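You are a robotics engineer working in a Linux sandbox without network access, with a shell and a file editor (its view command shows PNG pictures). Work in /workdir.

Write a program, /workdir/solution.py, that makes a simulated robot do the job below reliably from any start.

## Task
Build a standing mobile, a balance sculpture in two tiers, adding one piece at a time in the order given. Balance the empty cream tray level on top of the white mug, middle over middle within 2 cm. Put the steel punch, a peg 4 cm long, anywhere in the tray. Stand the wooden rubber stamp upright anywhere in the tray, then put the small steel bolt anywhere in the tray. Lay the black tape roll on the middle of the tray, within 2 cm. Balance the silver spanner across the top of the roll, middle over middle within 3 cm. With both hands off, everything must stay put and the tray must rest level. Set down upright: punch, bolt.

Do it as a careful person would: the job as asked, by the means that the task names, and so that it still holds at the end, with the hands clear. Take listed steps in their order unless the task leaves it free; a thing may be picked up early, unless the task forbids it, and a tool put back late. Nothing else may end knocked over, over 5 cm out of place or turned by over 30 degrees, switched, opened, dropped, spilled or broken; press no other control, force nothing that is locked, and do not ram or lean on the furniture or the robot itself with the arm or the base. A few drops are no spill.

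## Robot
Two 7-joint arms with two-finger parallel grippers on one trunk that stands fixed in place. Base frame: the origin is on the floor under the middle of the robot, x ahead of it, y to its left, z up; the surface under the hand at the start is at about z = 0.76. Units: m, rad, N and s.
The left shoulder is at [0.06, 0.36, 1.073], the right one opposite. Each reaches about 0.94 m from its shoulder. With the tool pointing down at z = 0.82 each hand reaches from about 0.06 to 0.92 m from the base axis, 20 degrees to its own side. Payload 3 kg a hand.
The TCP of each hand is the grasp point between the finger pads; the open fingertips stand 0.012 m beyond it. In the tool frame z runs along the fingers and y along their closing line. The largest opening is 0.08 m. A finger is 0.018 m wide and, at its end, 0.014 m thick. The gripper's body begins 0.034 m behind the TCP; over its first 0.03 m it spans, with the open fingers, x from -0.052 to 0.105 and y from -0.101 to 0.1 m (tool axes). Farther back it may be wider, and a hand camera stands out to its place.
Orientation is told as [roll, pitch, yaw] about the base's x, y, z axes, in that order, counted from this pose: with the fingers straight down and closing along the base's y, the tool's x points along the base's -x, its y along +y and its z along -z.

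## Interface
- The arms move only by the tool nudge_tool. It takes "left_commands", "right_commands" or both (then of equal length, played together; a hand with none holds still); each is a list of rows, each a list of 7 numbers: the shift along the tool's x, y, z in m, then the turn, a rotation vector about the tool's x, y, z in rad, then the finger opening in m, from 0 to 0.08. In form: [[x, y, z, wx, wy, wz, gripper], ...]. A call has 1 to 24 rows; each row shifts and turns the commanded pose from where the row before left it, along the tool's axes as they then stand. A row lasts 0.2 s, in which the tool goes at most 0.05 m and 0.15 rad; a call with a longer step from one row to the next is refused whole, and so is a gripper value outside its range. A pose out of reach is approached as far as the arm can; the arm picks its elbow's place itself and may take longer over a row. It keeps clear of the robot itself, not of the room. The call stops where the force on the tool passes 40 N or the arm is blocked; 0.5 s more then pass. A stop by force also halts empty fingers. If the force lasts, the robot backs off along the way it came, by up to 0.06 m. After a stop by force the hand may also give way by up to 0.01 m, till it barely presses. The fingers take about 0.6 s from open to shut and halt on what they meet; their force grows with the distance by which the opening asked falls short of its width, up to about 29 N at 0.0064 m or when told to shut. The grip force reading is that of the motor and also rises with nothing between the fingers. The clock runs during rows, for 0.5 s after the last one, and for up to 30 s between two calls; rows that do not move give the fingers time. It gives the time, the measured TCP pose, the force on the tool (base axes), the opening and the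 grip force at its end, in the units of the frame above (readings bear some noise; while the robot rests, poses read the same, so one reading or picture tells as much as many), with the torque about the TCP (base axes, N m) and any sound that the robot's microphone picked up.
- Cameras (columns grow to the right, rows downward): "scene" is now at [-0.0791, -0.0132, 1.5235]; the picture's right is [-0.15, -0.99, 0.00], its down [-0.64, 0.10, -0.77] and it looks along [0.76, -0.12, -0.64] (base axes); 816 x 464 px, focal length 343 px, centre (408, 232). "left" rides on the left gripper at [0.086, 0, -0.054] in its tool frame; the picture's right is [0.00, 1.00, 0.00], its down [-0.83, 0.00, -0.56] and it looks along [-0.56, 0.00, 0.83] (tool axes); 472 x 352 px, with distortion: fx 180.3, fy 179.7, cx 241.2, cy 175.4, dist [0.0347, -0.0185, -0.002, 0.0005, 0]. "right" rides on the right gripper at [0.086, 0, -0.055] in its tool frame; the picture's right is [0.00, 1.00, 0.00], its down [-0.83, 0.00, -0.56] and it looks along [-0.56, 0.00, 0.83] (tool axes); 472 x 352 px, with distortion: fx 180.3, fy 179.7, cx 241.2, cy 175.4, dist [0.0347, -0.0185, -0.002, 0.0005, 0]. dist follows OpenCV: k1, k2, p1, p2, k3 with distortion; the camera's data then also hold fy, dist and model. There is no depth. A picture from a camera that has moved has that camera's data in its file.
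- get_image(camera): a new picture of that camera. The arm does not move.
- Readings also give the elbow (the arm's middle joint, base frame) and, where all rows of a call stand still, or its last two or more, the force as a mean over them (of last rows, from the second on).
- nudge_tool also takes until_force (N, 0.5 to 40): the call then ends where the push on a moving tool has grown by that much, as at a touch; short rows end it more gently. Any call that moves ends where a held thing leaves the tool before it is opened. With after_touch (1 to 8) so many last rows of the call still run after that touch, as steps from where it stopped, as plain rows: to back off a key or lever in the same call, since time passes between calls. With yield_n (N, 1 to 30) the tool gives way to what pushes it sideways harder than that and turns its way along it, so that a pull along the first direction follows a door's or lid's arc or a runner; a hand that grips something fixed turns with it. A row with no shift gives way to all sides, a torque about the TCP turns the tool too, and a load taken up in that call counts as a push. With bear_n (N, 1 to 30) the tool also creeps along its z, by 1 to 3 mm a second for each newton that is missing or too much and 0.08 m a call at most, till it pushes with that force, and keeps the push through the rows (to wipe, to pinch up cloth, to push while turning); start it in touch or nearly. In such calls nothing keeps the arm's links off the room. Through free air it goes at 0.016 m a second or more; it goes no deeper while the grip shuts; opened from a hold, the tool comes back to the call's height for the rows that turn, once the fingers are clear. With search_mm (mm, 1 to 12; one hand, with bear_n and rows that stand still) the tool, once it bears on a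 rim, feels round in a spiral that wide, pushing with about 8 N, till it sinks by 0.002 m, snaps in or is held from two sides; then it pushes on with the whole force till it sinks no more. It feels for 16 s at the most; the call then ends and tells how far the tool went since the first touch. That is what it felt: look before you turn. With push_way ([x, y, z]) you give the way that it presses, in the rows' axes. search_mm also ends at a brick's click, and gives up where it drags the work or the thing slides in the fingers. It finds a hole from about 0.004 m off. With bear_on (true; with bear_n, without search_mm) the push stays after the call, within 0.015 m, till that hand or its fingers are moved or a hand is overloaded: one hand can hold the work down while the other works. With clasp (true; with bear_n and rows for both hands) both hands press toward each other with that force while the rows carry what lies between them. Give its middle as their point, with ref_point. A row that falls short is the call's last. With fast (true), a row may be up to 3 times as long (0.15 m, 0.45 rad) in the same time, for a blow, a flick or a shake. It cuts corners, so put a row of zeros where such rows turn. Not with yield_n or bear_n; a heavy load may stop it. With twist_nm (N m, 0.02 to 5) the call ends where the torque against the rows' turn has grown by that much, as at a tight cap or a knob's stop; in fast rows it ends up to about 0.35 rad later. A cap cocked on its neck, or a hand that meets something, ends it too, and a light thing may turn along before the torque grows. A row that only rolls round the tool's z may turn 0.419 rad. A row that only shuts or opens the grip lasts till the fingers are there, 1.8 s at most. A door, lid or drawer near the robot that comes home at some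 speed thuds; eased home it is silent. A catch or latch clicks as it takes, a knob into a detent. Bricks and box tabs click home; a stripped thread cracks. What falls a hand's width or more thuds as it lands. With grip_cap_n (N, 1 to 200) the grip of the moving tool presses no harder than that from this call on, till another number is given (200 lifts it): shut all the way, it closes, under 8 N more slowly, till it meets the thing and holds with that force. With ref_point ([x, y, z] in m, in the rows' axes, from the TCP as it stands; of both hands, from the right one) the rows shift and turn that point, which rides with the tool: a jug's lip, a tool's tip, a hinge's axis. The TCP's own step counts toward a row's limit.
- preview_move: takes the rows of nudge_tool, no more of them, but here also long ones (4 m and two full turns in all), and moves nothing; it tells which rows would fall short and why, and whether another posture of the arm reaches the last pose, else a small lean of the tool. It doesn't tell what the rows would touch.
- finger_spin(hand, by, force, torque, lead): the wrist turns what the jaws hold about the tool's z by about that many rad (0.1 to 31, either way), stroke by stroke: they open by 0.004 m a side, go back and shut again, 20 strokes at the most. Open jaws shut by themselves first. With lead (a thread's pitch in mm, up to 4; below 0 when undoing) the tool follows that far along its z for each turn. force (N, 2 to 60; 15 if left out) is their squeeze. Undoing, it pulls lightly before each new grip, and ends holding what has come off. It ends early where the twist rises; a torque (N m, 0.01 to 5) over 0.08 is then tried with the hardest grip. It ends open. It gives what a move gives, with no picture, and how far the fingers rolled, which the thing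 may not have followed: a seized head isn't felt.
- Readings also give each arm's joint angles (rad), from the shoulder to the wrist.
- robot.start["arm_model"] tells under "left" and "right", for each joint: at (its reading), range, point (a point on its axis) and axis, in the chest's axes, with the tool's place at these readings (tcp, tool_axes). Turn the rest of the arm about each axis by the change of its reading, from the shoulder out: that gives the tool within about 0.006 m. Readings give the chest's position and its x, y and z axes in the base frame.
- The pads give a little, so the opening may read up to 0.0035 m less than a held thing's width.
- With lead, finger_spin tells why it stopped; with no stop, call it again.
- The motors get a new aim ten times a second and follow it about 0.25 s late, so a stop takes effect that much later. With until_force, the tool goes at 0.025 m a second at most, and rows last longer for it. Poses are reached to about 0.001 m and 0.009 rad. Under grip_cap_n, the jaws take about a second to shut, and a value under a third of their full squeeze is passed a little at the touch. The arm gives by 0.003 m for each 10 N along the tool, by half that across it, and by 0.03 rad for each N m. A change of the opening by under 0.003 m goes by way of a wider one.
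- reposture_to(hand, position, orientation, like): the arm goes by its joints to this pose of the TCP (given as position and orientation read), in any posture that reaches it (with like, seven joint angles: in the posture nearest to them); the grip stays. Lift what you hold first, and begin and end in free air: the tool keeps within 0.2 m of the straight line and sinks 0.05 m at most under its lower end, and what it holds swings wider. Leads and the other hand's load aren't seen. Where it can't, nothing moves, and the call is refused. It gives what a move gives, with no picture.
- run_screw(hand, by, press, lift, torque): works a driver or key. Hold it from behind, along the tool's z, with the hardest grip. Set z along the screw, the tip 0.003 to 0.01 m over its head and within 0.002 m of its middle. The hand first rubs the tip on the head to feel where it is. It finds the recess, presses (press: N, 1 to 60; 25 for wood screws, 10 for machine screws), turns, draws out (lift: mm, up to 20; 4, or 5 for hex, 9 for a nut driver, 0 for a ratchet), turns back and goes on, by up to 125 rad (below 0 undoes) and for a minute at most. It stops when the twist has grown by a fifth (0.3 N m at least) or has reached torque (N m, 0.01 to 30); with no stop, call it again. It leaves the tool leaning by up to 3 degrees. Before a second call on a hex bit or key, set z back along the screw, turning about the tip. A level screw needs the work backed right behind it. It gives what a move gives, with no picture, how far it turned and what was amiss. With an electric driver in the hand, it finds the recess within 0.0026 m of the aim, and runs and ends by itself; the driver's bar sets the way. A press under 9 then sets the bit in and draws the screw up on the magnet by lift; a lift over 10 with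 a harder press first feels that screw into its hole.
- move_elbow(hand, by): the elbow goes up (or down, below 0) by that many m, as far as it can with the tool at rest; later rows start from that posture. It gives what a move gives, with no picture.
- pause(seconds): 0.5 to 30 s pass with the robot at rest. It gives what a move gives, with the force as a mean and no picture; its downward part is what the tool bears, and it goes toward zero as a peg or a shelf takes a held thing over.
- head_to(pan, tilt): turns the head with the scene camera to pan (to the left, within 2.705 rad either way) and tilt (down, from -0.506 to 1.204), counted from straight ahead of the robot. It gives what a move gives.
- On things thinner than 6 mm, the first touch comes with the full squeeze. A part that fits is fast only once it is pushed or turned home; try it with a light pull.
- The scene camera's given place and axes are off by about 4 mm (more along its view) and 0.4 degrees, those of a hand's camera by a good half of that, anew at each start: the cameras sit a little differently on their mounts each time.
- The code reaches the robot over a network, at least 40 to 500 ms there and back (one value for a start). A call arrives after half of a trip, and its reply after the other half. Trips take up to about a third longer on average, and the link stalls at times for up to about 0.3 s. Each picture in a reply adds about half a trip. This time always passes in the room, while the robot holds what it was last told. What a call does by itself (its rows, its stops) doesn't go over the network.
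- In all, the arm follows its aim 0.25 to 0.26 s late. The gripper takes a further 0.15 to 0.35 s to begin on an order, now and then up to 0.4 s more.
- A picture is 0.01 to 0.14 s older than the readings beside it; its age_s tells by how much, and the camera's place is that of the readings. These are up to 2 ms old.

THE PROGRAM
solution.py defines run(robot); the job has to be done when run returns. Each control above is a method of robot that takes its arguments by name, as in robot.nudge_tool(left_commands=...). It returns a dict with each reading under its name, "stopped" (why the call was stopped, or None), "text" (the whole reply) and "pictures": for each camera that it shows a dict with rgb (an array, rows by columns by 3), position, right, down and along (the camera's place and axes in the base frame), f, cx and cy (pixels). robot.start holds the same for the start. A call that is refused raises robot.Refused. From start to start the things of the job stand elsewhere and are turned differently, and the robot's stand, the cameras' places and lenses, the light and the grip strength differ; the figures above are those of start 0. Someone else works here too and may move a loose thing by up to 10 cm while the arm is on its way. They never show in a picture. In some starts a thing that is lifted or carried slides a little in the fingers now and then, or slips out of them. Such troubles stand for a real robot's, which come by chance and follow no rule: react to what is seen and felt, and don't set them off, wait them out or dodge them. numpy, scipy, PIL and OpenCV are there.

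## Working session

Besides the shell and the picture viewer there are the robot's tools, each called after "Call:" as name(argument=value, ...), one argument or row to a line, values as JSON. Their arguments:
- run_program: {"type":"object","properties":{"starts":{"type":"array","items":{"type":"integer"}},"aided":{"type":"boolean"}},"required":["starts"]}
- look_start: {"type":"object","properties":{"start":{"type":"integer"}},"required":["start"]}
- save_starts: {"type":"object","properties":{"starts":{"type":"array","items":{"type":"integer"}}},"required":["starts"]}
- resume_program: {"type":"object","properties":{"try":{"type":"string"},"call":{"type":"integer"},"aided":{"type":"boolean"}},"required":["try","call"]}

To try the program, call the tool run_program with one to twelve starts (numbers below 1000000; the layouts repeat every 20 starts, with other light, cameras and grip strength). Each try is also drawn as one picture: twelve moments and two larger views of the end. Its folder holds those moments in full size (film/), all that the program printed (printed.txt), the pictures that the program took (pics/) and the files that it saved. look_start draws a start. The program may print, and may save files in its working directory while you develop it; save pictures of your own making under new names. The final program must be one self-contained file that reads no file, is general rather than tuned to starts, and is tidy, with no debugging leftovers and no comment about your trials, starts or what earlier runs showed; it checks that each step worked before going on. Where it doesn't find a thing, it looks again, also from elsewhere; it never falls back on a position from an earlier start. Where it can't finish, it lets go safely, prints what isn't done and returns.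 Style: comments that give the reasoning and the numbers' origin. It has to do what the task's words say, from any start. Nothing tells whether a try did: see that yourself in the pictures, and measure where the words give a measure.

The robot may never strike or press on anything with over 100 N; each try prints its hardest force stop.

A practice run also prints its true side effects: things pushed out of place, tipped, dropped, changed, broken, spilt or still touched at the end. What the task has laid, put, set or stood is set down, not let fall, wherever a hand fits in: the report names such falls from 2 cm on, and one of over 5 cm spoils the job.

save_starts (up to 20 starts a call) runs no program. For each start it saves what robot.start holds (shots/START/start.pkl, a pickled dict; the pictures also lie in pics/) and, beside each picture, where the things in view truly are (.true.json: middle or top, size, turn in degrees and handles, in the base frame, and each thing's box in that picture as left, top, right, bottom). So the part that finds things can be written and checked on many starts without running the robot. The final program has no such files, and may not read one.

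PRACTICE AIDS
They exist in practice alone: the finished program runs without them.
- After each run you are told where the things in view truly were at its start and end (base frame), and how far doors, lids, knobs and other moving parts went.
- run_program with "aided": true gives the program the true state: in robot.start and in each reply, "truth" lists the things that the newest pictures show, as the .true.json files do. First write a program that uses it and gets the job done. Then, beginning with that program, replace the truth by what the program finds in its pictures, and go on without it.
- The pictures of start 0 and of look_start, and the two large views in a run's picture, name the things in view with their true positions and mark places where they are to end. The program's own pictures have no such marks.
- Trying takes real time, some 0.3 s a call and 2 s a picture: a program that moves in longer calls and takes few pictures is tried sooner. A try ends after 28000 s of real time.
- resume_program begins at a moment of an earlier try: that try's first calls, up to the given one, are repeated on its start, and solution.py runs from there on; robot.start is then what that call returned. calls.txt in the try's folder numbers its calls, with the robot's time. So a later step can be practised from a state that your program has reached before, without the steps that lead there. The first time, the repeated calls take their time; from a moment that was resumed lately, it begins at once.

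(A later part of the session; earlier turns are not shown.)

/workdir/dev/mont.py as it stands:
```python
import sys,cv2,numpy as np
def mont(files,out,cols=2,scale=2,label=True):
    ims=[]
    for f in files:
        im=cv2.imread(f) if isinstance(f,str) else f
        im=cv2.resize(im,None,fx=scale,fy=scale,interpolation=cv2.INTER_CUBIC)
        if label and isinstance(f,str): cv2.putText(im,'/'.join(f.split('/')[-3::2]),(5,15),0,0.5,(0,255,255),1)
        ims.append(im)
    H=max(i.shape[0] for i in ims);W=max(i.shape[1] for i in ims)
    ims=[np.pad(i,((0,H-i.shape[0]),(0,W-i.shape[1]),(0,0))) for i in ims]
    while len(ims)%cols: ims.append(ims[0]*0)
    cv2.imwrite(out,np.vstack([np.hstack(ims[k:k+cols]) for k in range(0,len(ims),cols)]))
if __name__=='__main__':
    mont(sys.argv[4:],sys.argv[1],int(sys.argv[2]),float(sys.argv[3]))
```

View /workdir/view/a.png

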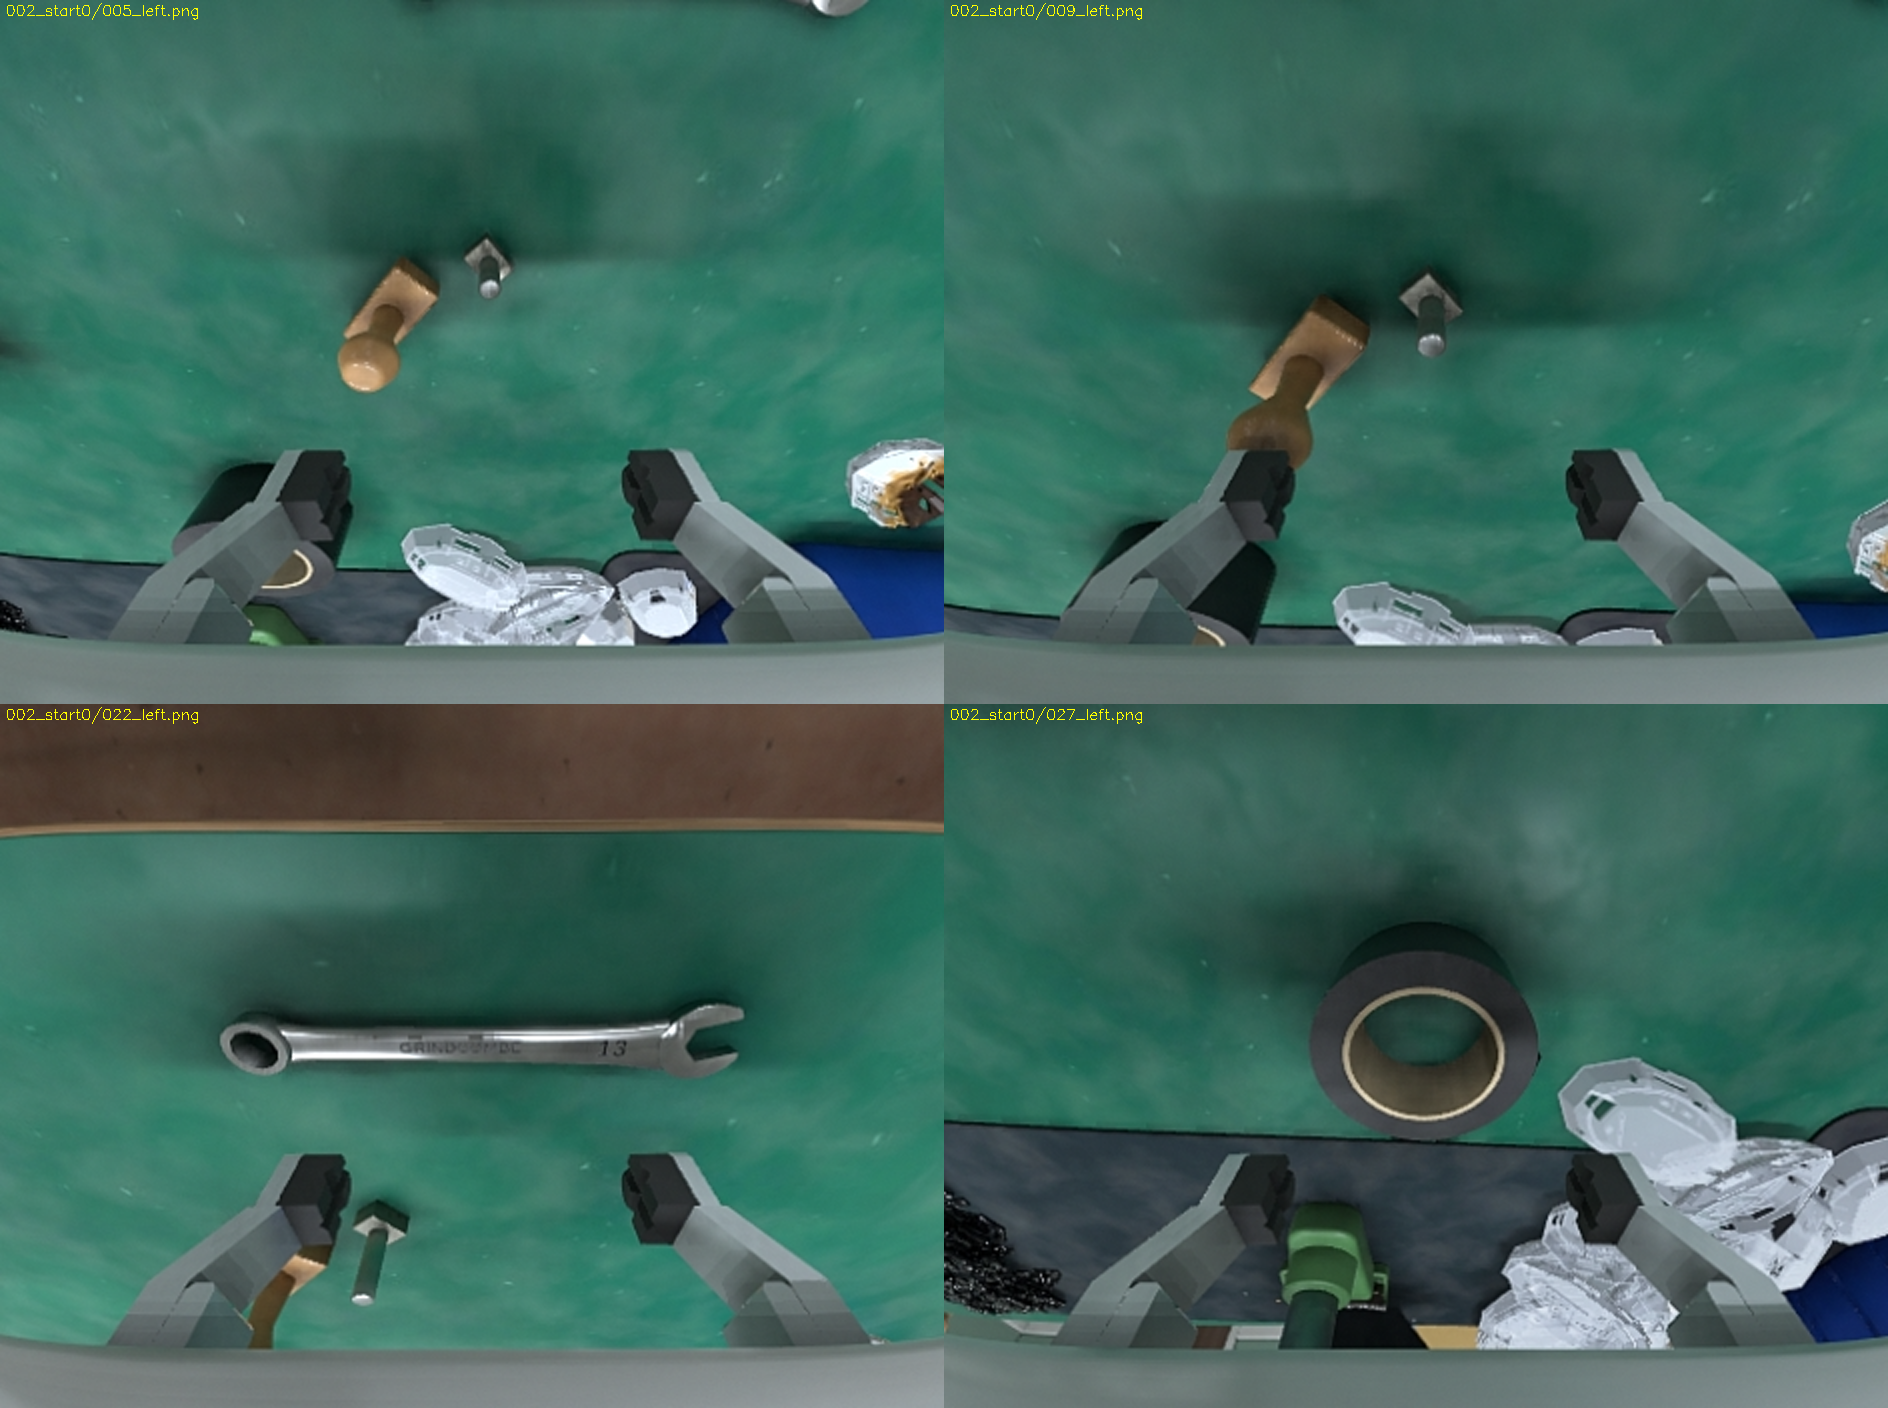

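View /workdir/view/b.png

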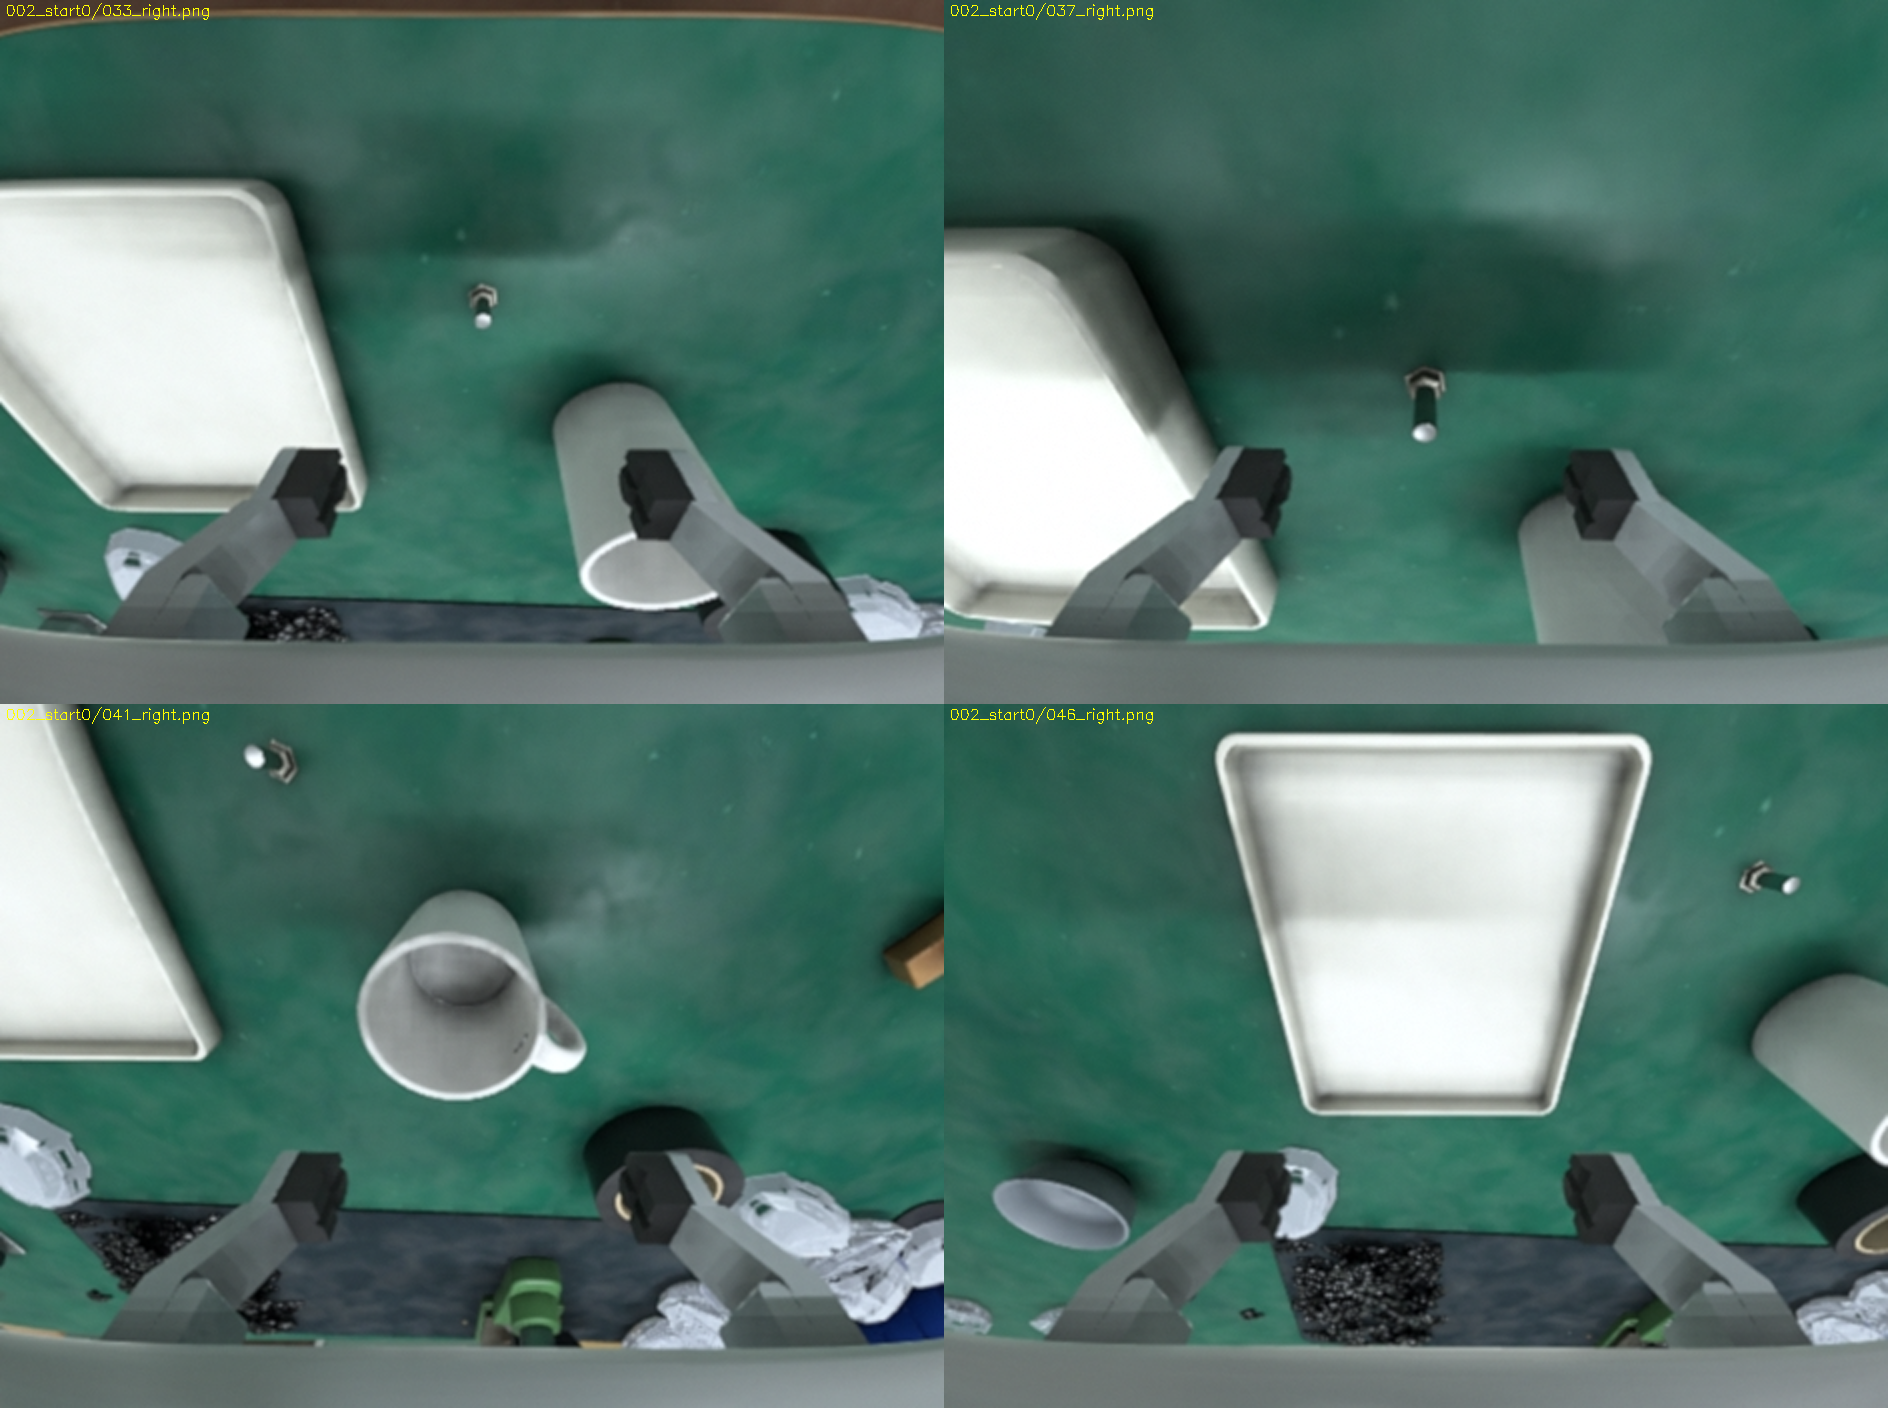

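```bash
cd /workdir; cat > dev/base.py <<'EOF'
import numpy as np, time, pickle
from scipy.spatial.transform import Rotation as Rot
R0=np.diag([-1.,1,-1])
def pose(r,h):
    return np.array(r[h+'_position']), Rot.from_euler('xyz',r[h+'_orientation']).as_matrix()@R0
def ori(yaw,pitch=0): return Rot.from_euler('xyz',[0,pitch,yaw]).as_matrix()@R0
class B:
    def __init__(s,robot):
        s.robot=robot; s.r=robot.start
        s.cmd={h:pose(s.r,h) for h in('left','right')}
        s.g={h:min(0.08,s.r[h+'_finger_gap']) for h in('left','right')}
        s.n=0
    def truth(s,r=None):
        return {t['name']:t for t in (r or s.r)['truth'] if 'centre' in t}
    def move(s,h,p,yaw,pitch=0,step=0.04,still=2,g=None,**kw):
        p=np.array(p,float);p0,Ra=s.cmd[h];Rb=ori(yaw,pitch)
        if g is not None: s.g[h]=g
        rv=Rot.from_matrix(Ra.T@Rb).as_rotvec()
        n=int(max(1,np.ceil(np.linalg.norm(p-p0)/step),np.ceil(np.linalg.norm(rv)/0.14)))
        rows=[];R=Ra
        for i in range(n):
            rows.append(list(R.T@(p-p0)/n)+list(rv/n)+[s.g[h]]); R=R@Rot.from_rotvec(rv/n).as_matrix()
        rows+=[[0]*6+[s.g[h]]]*still
        s.cmd[h]=(p,Rb)
        for k in range(0,len(rows),24):
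            s.r=r=s.robot.nudge_tool(**{h+'_commands':[[float(x) for x in w] for w in rows[k:k+24]]},**kw)
            if r['stopped']:
                s.cmd[h]=pose(r,h);break
        print('move',h,np.round(p,4),round(yaw,3),'err',np.round((np.array(r[h+'_position'])-p)*1000,1),r[h+'_orientation'],r[h+'_finger_gap'],r[h+'_ft_force'],r['stopped'],r['time'],[l for l in r['text'].split('\n') if 'sound' in l or 'short' in l or 'heard' in l])
        return r
    def grip(s,h,g,**kw):
        s.g[h]=g
        s.r=r=s.robot.nudge_tool(**{h+'_commands':[[0]*6+[g]]*2},**kw)
        print('grip',h,g,r[h+'_finger_gap'],r[h+'_grip_force'],r[h+'_position'],r[h+'_ft_force'],r['stopped'],r['time'])
    def weigh(s,h,t=25):
        s.r=r=s.robot.pause(seconds=t);print('weigh',h,r[h+'_mean force'],r[h+'_moment'])
    def pic(s,c,tag=''):
        r=s.robot.get_image(camera=c)
        print('pic',c,tag,[(t['name'],t['centre'],t['yaw'],t['tilt']) for t in r['truth'] if 'centre' in t and (not tag or tag in t['name'])])
        return r
EOF
cat dev/base.py > solution.py; cat >> solution.py <<'EOF'
def run(robot):
    b=B(robot);T=b.truth()
    tr=np.array(T['sample tray']['centre']);m=T['mug'];a=np.radians(m['yaw'])
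    mug=np.array(m['centre'][:2])-0.019*np.array([np.cos(a),np.sin(a)])
    h='right'
    # move the bolt away first
    c=T['cover bolt']['centre']
    b.move(h,[c[0],c[1],0.9],0,g=0.03)
    b.weigh(h)
    b.move(h,[c[0],c[1],0.782],0)
    b.pic(h,'bolt')
    b.grip(h,0.0)
    b.pic(h,'bolt')
    b.move(h,[c[0],c[1],0.81],0,step=0.01)
    b.pic(h,'bolt');b.weigh(h)
    b.move(h,[0.47,0.1,0.81],0)
    b.move(h,[0.47,0.1,0.7825],0,step=0.01)
    b.grip(h,0.03)
    b.move(h,[0.47,0.1,0.93],0);b.pic(h,'bolt')
    gp=np.array([tr[0],tr[1]-0.093,0.779])
    b.move(h,gp+[0,0,0.15],0,g=0.03)
    b.move(h,gp,0)
    b.pic(h,'tray')
    b.grip(h,0.0)
    b.pic(h,'tray')
    b.move(h,gp+[0,0,0.04],0,step=0.008)
    b.pic(h,'tray');b.weigh(h);b.pic(h,'tray')
    b.move(h,gp+[0,0,0.13],0,step=0.02)
    pp=np.array([mug[0],mug[1]-0.093,0.779+0.095])
    b.move(h,pp+[0,0,0.035],0,step=0.02)
    b.pic(h,'tray');b.pic('scene','tray');b.pic('left','tray')
    b.move(h,pp+[0,0,0.001],0,step=0.005);b.weigh(h,5)
    b.pic(h,'tray')
    b.grip(h,0.022)
    b.move(h,pp+[0,0,0.1],0,step=0.02)
    b.pic(h,'tray')
    b.move(h,[0.45,-0.35,1.05],0)
    h='left'
    def carry(name,gz,off,yaw,to,toyaw,g0,tag):
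        r=b.pic('scene',tag);c=np.array(b.truth(r)[name]['centre']);c[:2]+=off
        b.move(h,[*b.cmd[h][0][:2],1.0],b.yaw)
        b.move(h,[c[0],c[1],1.0],yaw,g=g0);b.move(h,[c[0],c[1],gz+0.06],yaw)
        b.weigh(h)
        b.move(h,[c[0],c[1],gz],yaw,step=0.015);b.pic(h,tag)
        b.grip(h,0.0);b.pic(h,tag)
        b.move(h,[c[0],c[1],gz+0.06],yaw,step=0.015);b.weigh(h);b.pic(h,tag)
        b.move(h,[c[0],c[1],1.0],yaw);b.move(h,[to[0],to[1],1.0],toyaw)
        b.move(h,[to[0],to[1],gz+to[2]+0.02],toyaw);b.pic(h,tag)
        b.move(h,[to[0],to[1],gz+to[2]+0.0005],toyaw,step=0.005);b.pic(h,tag)
        b.grip(h,b.r[h+'_finger_gap']+0.016)
        b.move(h,[to[0],to[1],1.0],toyaw,step=0.02);b.pic(h,'');b.yaw=toyaw
    b.yaw=0
    carry('spare punch',0.79,[0,0],np.radians(-130+0),[mug[0]-0.078,mug[1]+0.02,0.099],-np.pi/2,0.03,'punch')
    carry('rubber stamp',0.817,[0,0],np.radians(-41),[mug[0]+0.082,mug[1],0.099],-np.pi/2,0.05,'stamp')
    carry('cover bolt',0.783,[0,0],-np.pi/2,[mug[0]-0.078,mug[1]-0.03,0.099],0,0.03,'bolt')
EOF
```

```text
(no output)
```

Call:
run_program(
  starts=[0],
  aided=true,
)

```text
start 0: the program ran to its end; ended at 361 s after 98 calls; force stops 0; side effects: none; picture: runs/003_start0/film.png
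truly, at the start (base frame, m): sample tray middle [0.605, -0.278, 0.772], turned 90.0 degrees; mug middle [0.655, 0.006, 0.807], turned 63.0 degrees; spare punch middle [0.61, 0.329, 0.78], turned 40.0 degrees; sample tray top [0.605, -0.278, 0.764], turned 90.0 degrees; rubber stamp middle [0.635, 0.277, 0.795], turned 139.0 degrees; cover bolt middle [0.553, -0.096, 0.773], turned 37.0 degrees; duct tape middle [0.833, 0.154, 0.784], turned -178.0 degrees; spanner middle [0.503, 0.381, 0.764], turned 90.0 degrees
truly, at the end (base frame, m): sample tray middle [0.646, -0.014, 0.867], turned 96.0 degrees; mug middle [0.655, 0.006, 0.807], turned 63.0 degrees; spare punch middle [0.569, 0.001, 0.879], turned 85.0 degrees; sample tray top [0.646, -0.014, 0.859], turned 96.0 degrees; rubber stamp middle [0.73, -0.006, 0.894], turned 95.0 degrees; cover bolt middle [0.568, -0.041, 0.872], turned 128.0 degrees; duct tape middle [0.833, 0.154, 0.784], turned -178.0 degrees; spanner middle [0.503, 0.381, 0.764], turned 90.0 degrees
, -2.0, 12), ('button insert', [0.962, -0.272, 0.771], -179.0, 12), ('mouse shell', [0.909, 0.308, 0.782], 62.0, 168), ('button insert', [0.956, -0.304, 0.78], 133.0, 162), ('button insert', [0.987, -0.28, 0.776], -21.0, 10), ('button insert', [0.959, -0.308, 0.775], 56.0, 13), ('button insert', [1.007, -0.281, 0.77], -145.0, 13)]
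pic scene bolt [('cover bolt', [0.472, 0.1, 0.773], 38.0, 0)]
move left [ 0.7284 -0.0109  1.    ] -1.571 err [-0.2 -1.2 -0.4] [-0.004, 0.0, -1.569] 0.0401 [0.0, 0.6, 0.0] None 284.8 []
move left [0.472 0.1   1.   ] -1.571 err [ 1.4 -1.3 -0.8] [-0.004, 0.0, -1.569] 0.0293 [-0.2, 0.3, -0.9] None 287.3 []
move left [0.472 0.1   0.843] -1.571 err [-3.6  1.8  1.7] [-0.004, 0.0, -1.569] 0.0293 [0.6, -0.6, 0.0] None 289.2 []
weigh left [0.0, 0.0, -0.02] [0.0, 0.03, 0.02]
move left [0.472 0.1   0.783] -1.571 err [-1.1  0.2 -0.9] [-0.004, 0.0, -1.569] 0.0293 [0.0, 0.4, -0.7] None 316.9 []
pic left bolt [('cover bolt', [0.472, 0.1, 0.773], 38.0, 0)]
grip left 0.0 0.0073 28.5 [0.4709, 0.1002, 0.7825] [-0.1, -0.3, 0.7] None 318.8
pic left bolt [('cover bolt', [0.471, 0.1, 0.773], 38.0, 0)]
move left [0.472 0.1   0.843] -1.571 err [-0.1 -1.   0.3] [-0.004, 0.0, -1.569] 0.0073 [-0.5, 0.2, 0.8] None 321.0 []
weigh left [-0.04, -0.01, -0.08] [0.01, -0.02, 0.04]
pic left bolt [('cover bolt', [0.472, 0.099, 0.834], 38.0, 0)]
move left [0.472 0.1   1.   ] -1.571 err [-2.3 -1.   2.2] [-0.004, 0.0, -1.569] 0.0073 [-0.2, -0.1, 0.3] None 349.1 []
move left [ 0.5684 -0.0409  1.    ] 0 err [-0.8  0.9 -1.2] [0.0, -0.002, 0.0] 0.0073 [-0.6, 0.7, 0.2] None 352.6 []
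move left [ 0.5684 -0.0409  0.902 ] 0 err [-1.3  1.3 -3.6] [0.0, -0.002, 0.0] 0.0073 [-0.4, -0.6, -1.2] None 354.3 []
pic left bolt [('cover bolt', [0.567, -0.04, 0.889], 128.0, 0)]
move left [ 0.5684 -0.0409  0.8825] 0 err [-0.6 -0.3 -1.3] [0.0, -0.004, 0.0] 0.0073 [-0.9, -0.6, 1.3] None 356.6 []
pic left bolt [('cover bolt', [0.568, -0.041, 0.872], 128.0, 0)]
grip left 0.0233 0.0229 0.1 [0.5677, -0.0412, 0.8801] [0.7, -0.1, -0.4] None 358.4
move left [ 0.5684 -0.0409  1.    ] 0 err [ 2.2  2.2 -1. ] [0.0, -0.004, 0.0] 0.0229 [0.1, -0.5, -0.7] None 360.7 []
pic left  [('sample tray', [0.646, -0.014, 0.867], 96.0, 0), ('mug', [0.655, 0.006, 0.807], 63.0, 0), ('spare punch', [0.569, 0.001, 0.879], 85.0, 0), ('rubber stamp', [0.73, -0.006, 0.894], 95.0, 0), ('cover bolt', [0.568, -0.041, 0.872], 128.0, 0), ('duct tape', [0.833, 0.154, 0.784], -178.0, 0), ('spanner', [0.503, 0.381, 0.764], 90.0, 1)]
```

```bash
cd /workdir; cut -c1-200 runs/003_start0/printed.txt; ls runs/003_start0/pics/*.png | xargs -n1 basename | tr '\n' ' '
```

```text
move right [ 0.553 -0.096  0.9  ] 0 err [-1.8  2.5 -2.4] [0.0, 0.0, 0.0] 0.0296 [0.8, 0.3, 0.1] None 2.1 []
weigh right [0.06, 0.02, -0.03] [-0.04, -0.02, -0.02]
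move right [ 0.553 -0.096  0.782] 0 err [-1.   0.5  1.2] [0.0, 0.0, 0.0] 0.0296 [0.2, -0.5, -0.3] None 29.6 []
pic right bolt [('cover bolt', [0.553, -0.096, 0.773], 37.0, 0)]
grip right 0.0 0.0072 28.9 [0.5519, -0.0955, 0.7832] [0.6, 0.4, -0.6] None 31.6
pic right bolt [('cover bolt', [0.553, -0.095, 0.773], 37.0, 0)]
move right [ 0.553 -0.096  0.81 ] 0 err [ 0.7 -1.1  1.6] [0.0, 0.0, 0.0] 0.0072 [0.3, 0.5, -0.4] None 33.6 []
pic right bolt [('cover bolt', [0.555, -0.097, 0.801], 37.0, 0)]
weigh right [-0.01, 0.0, -0.15] [0.0, 0.0, 0.01]
move right [0.47 0.1  0.81] 0 err [2.1 1.6 2.3] [0.0, 0.0, 0.0] 0.0072 [0.3, 0.1, -0.3] None 62.0 []
move right [0.47   0.1    0.7825] 0 err [1.4 0.  0.6] [0.0, 0.0, 0.0] 0.0072 [0.3, 0.0, 0.8] None 63.8 []
grip right 0.03 0.0301 0.1 [0.4714, 0.1, 0.7832] [0.0, -0.3, 0.0] None 65.3
move right [0.47 0.1  0.93] 0 err [-1.  -0.7  0.6] [0.0, 0.0, 0.0] 0.0301 [-0.2, -0.4, -0.5] None 67.2 []
pic right bolt [('cover bolt', [0.472, 0.1, 0.773], 38.0, 0)]
move right [ 0.605 -0.371  0.929] 0 err [ 2.2  1.  -0.9] [0.0, 0.0, 0.0] 0.0301 [-0.8, -0.7, 0.5] None 71.2 []
move right [ 0.605 -0.371  0.779] 0 err [ 4.1  3.3 -1.1] [0.0, 0.0, 0.0] 0.0301 [0.1, 0.0, -0.1] None 73.2 []
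pic right tray [('sample tray', [0.605, -0.278, 0.772], 90.0, 0)]
grip right 0.0 0.0037 28.6 [0.6091, -0.3677, 0.7781] [0.3, 0.5, -0.2] None 75.1
pic right tray [('sample tray', [0.605, -0.275, 0.773], 90.0, 0)]
move right [ 0.605 -0.371  0.819] 0 err [ 0.2 -0.1  0.5] [-0.004, 0.0, 0.0] 0.0037 [0.2, 0.0, -1.2] None 77.7 []
pic right tray [('sample tray', [0.601, -0.278, 0.813], 90.0, 0)]
weigh right [-0.06, -0.06, -1.21] [-0.1, 0.02, 0.02]
pic right tray [('sample tray', [0.601, -0.278, 0.813], 90.0, 0)]
move right [ 0.605 -0.371  0.909] 0 err [0.  0.5 0. ] [-0.004, 0.0, 0.0] 0.0037 [-1.0, -0.8, -1.4] None 106.2 []
move right [ 0.6464 -0.1039  0.909 ] 0 err [ 2.1  0.1 -1.4] [0.002, 0.0, 0.0] 0.0037 [0.1, -0.5, -0.9] None 110.1 []
pic right tray [('sample tray', [0.645, -0.011, 0.902], 90.0, 0)]
pic scene tray [('sample tray', [0.645, -0.011, 0.902], 90.0, 0)]
pic left tray [('sample tray', [0.645, -0.011, 0.902], 90.0, 0)]
move right [ 0.6464 -0.1039  0.875 ] 0 err [-0.2  0.7 -0.4] [0.002, 0.0, 0.0] 0.0037 [-0.5, 0.3, -2.3] None 113.6 []
weigh right [-0.04, -0.05, -1.2] [-0.14, -0.01, -0.01]
pic right tray [('sample tray', [0.642, -0.01, 0.869], 90.0, 0)]
grip right 0.022 0.0217 0.1 [0.6462, -0.1033, 0.8747] [-0.2, 0.5, 0.0] None 120.9
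move right [ 0.6464 -0.1039  0.974 ] 0 err [ 1.4  1.5 -1.7] [0.002, 0.0, 0.0] 0.0217 [0.5, -0.3, 0.3] None 123.0 []
pic right tray [('sample tray', [0.642, -0.01, 0.867], 90.0, 0)]
move right [ 0.45 -0.35  1.05] 0 err [ 3.   0.8 -0.3] [0.002, 0.0, 0.0] 0.0217 [-0.3, -0.2, -0.1] None 126.3 []
pic scene punch [('spare punch', [0.61, 0.329, 0.78], 40.0, 0)]
move left [0.4421 0.2835 1.    ] 0 err [ 2.6 -2.8  0.7] [0.0, 0.0, 0.0] 0.0801 [-0.6, -0.4, 0.0] None 128.1 []
move left [0.61  0.329 1.   ] -2.269 err [-0.5 -0.8  0.6] [-0.003, 0.0, -2.269] 0.0297 [-0.8, -0.2, 0.6] None 132.7 []
move left [0.61  0.329 0.85 ] -2.269 err [ 0.2  0.8 -2.2] [-0.003, 0.0, -2.269] 0.0297 [-0.4, 1.0, -0.3] None 134.6 []
weigh left [-0.02, 0.01, 0.04] [-0.01, 0.02, 0.01]
move left [0.61  0.329 0.79 ] -2.269 err [ 0.8 -0.1  2.6] [0.01, -0.002, -2.267] 0.0297 [-0.7, 0.9, 4.4] None 162.6 []
pic left punch [('spare punch', [0.61, 0.329, 0.78], 40.0, 0)]
grip left 0.0 0.0094 29.1 [0.6111, 0.329, 0.7924] [-0.2, 0.5, 5.9] None 164.4
pic left punch [('spare punch', [0.611, 0.328, 0.78], 40.0, 1)]
move left [0.61  0.329 0.85 ] -2.269 err [-0.3 -1.7  0.1] [0.0, 0.0, -2.266] 0.0094 [-0.5, 0.1, 0.6] None 166.8 []
weigh left [0.0, -0.01, -0.43] [0.0, -0.01, -0.01]
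pic left punch [('spare punch', [0.609, 0.327, 0.838], 40.0, 0)]
move left [0.61  0.329 1.   ] -2.269 err [-1.   2.2  0.7] [0.0, 0.0, -2.266] 0.0094 [0.1, -0.7, 0.2] None 194.8 []
move left [0.5684 0.0091 1.    ] -1.571 err [ 1.6 -0.1 -0.9] [-0.001, 0.002, -1.576] 0.0094 [-0.7, 1.3, -0.1] None 197.7 []
move left [0.5684 0.0091 0.909 ] -1.571 err [-1.3 -0.1 -2. ] [-0.001, 0.002, -1.576] 0.0094 [0.8, -0.1, -1.0] None 199.4 []
pic left punch [('spare punch', [0.567, 0.008, 0.895], 80.0, 0)]
move left [0.5684 0.0091 0.8895] -1.571 err [-0.9 -0.1 -0.5] [0.0, 0.002, -1.576] 0.0094 [-0.5, -0.3, 1.7] None 201.8 []
pic left punch [('spare punch', [0.567, 0.008, 0.877], 80.0, 0)]
grip left 0.0254 0.0253 0.0 [0.5669, 0.0089, 0.8881] [0.5, 0.6, -0.5] None 203.5
move left [0.5684 0.0091 1.    ] -1.571 err [ 0.  -0.1 -0.9] [0.0, 0.002, -1.576] 0.0253 [-0.2, 0.3, 0.0] None 205.8 []
pic left  [('sample tray', [0.643, -0.011, 0.867], 90.0, 0), ('mug', [0.655, 0.006, 0.807], 63.0, 0), ('spare punch', [0.568, 0.008, 0.879], 80.0, 0), ('rubber stamp', [0.635, 0.277, 0.795], 138.0, 0)
pic scene stamp [('rubber stamp', [0.635, 0.277, 0.795], 138.0, 0)]
move left [0.5684 0.0091 1.    ] -1.571 err [ 0.  -0.1 -1.1] [0.0, 0.002, -1.576] 0.0253 [1.1, -0.5, 0.1] None 207.7 []
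move left [0.635 0.277 1.   ] -0.716 err [ 1.8 -1.3 -0.1] [0.001, -0.001, -0.714] 0.0504 [-0.4, 0.1, 0.3] None 210.2 []
move left [0.635 0.277 0.877] -0.716 err [ 1.2 -0.1  0.4] [0.002, -0.002, -0.716] 0.0504 [-0.5, -0.3, -0.3] None 212.2 []
weigh left [0.01, 0.02, 0.01] [0.01, 0.0, 0.01]
move left [0.635 0.277 0.817] -0.716 err [-0.4  0.7  0.1] [0.002, -0.002, -0.716] 0.0504 [0.1, -0.5, 0.3] None 240.0 []
pic left stamp [('rubber stamp', [0.635, 0.277, 0.795], 138.0, 0)]
grip left 0.0 0.0246 28.5 [0.6346, 0.2778, 0.8172] [0.9, 0.3, 1.6] None 241.8
pic left stamp [('rubber stamp', [0.635, 0.277, 0.795], 138.0, 0)]
move left [0.635 0.277 0.877] -0.716 err [ 1.5 -0.4  0. ] [0.002, -0.002, -0.716] 0.0246 [0.0, 0.1, 0.8] None 244.3 []
weigh left [0.0, 0.01, -0.31] [0.03, 0.01, 0.01]
pic left stamp [('rubber stamp', [0.637, 0.276, 0.855], 138.0, 1)]
move left [0.635 0.277 1.   ] -0.716 err [-0.1 -0.6  1.1] [0.002, -0.002, -0.716] 0.0246 [0.6, -0.1, -0.4] None 272.3 []
move left [ 0.7284 -0.0109  1.    ] -1.571 err [-1.4  2.1 -2.3] [-0.004, 0.002, -1.569] 0.0246 [-0.4, 0.8, -0.8] None 275.0 []
move left [ 0.7284 -0.0109  0.936 ] -1.571 err [0.6 1.5 1. ] [-0.004, 0.002, -1.569] 0.0246 [-0.9, -0.2, -0.2] None 276.6 []
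pic left stamp [('rubber stamp', [0.728, -0.01, 0.914], 89.0, 1)]
move left [ 0.7284 -0.0109  0.9165] -1.571 err [0.1 0.1 0. ] [-0.004, 0.0, -1.569] 0.0246 [-0.2, -1.1, -0.3] None 278.8 []
pic left stamp [('rubber stamp', [0.728, -0.011, 0.894], 89.0, 1)]
grip left 0.0406 0.0401 0.0 [0.7284, -0.0108, 0.9165] [-0.1, 0.3, -0.1] None 280.7
move left [ 0.7284 -0.0109  1.    ] -1.571 err [-0.2 -1.2 -0.3] [-0.004, 0.0, -1.569] 0.0401 [-0.6, 0.3, -0.2] None 282.8 []
pic left  [('sample tray', [0.643, -0.01, 0.867], 90.0, 0), ('mug', [0.655, 0.006, 0.807], 63.0, 0), ('spare punch', [0.568, 0.008, 0.879], 80.0, 0), ('rubber stamp', [0.727, -0.011, 0.894], 89.0, 0),
pic scene bolt [('cover bolt', [0.472, 0.1, 0.773], 38.0, 0)]
move left [ 0.7284 -0.0109  1.    ] -1.571 err [-0.2 -1.2 -0.4] [-0.004, 0.0, -1.569] 0.0401 [0.0, 0.6, 0.0] None 284.8 []
move left [0.472 0.1   1.   ] -1.571 err [ 1.4 -1.3 -0.8] [-0.004, 0.0, -1.569] 0.0293 [-0.2, 0.3, -0.9] None 287.3 []
move left [0.472 0.1   0.843] -1.571 err [-3.6  1.8  1.7] [-0.004, 0.0, -1.569] 0.0293 [0.6, -0.6, 0.0] None 289.2 []
weigh left [0.0, 0.0, -0.02] [0.0, 0.03, 0.02]
move left [0.472 0.1   0.783] -1.571 err [-1.1  0.2 -0.9] [-0.004, 0.0, -1.569] 0.0293 [0.0, 0.4, -0.7] None 316.9 []
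pic left bolt [('cover bolt', [0.472, 0.1, 0.773], 38.0, 0)]
grip left 0.0 0.0073 28.5 [0.4709, 0.1002, 0.7825] [-0.1, -0.3, 0.7] None 318.8
pic left bolt [('cover bolt', [0.471, 0.1, 0.773], 38.0, 0)]
move left [0.472 0.1   0.843] -1.571 err [-0.1 -1.   0.3] [-0.004, 0.0, -1.569] 0.0073 [-0.5, 0.2, 0.8] None 321.0 []
weigh left [-0.04, -0.01, -0.08] [0.01, -0.02, 0.04]
pic left bolt [('cover bolt', [0.472, 0.099, 0.834], 38.0, 0)]
move left [0.472 0.1   1.   ] -1.571 err [-2.3 -1.   2.2] [-0.004, 0.0, -1.569] 0.0073 [-0.2, -0.1, 0.3] None 349.1 []
move left [ 0.5684 -0.0409  1.    ] 0 err [-0.8  0.9 -1.2] [0.0, -0.002, 0.0] 0.0073 [-0.6, 0.7, 0.2] None 352.6 []
move left [ 0.5684 -0.0409  0.902 ] 0 err [-1.3  1.3 -3.6] [0.0, -0.002, 0.0] 0.0073 [-0.4, -0.6, -1.2] None 354.3 []
pic left bolt [('cover bolt', [0.567, -0.04, 0.889], 128.0, 0)]
move left [ 0.5684 -0.0409  0.8825] 0 err [-0.6 -0.3 -1.3] [0.0, -0.004, 0.0] 0.0073 [-0.9, -0.6, 1.3] None 356.6 []
pic left bolt [('cover bolt', [0.568, -0.041, 0.872], 128.0, 0)]
grip left 0.0233 0.0229 0.1 [0.5677, -0.0412, 0.8801] [0.7, -0.1, -0.4] None 358.4
move left [ 0.5684 -0.0409  1.    ] 0 err [ 2.2  2.2 -1. ] [0.0, -0.004, 0.0] 0.0229 [0.1, -0.5, -0.7] None 360.7 []
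pic left  [('sample tray', [0.646, -0.014, 0.867], 96.0, 0), ('mug', [0.655, 0.006, 0.807], 63.0, 0), ('spare punch', [0.569, 0.001, 0.879], 85.0, 0), ('rubber stamp', [0.73, -0.006, 0.894], 95.0, 0),
000_left.png 000_right.png 000_scene.png 005_right.png 007_right.png 010_right.png 018_right.png 022_right.png 024_right.png 027_right.png 030_right.png 034_right.png 035_scene.png 036_left.png 040_right.png 043_right.png 046_scene.png 054_left.png 056_left.png 060_left.png 064_left.png 066_left.png 070_left.png 071_scene.png 078_left.png 080_left.png 084_left.png 088_left.png 090_left.png 093_left.png 094_scene.png 101_left.png 103_left.png 107_left.png 111_left.png 113_left.png 116_left.png 
```

```bash
cd /workdir; P=runs/003_start0/pics; python3 dev/mont.py view/a.png 3 1.4 $P/007_right.png $P/024_right.png $P/034_right.png $P/036_left.png $P/043_right.png $P/060_left.png $P/064_left.png $P/084_left.png $P/088_left.png $P/111_left.png $P/113_left.png $P/116_left.png
```

```text
(no output)
```

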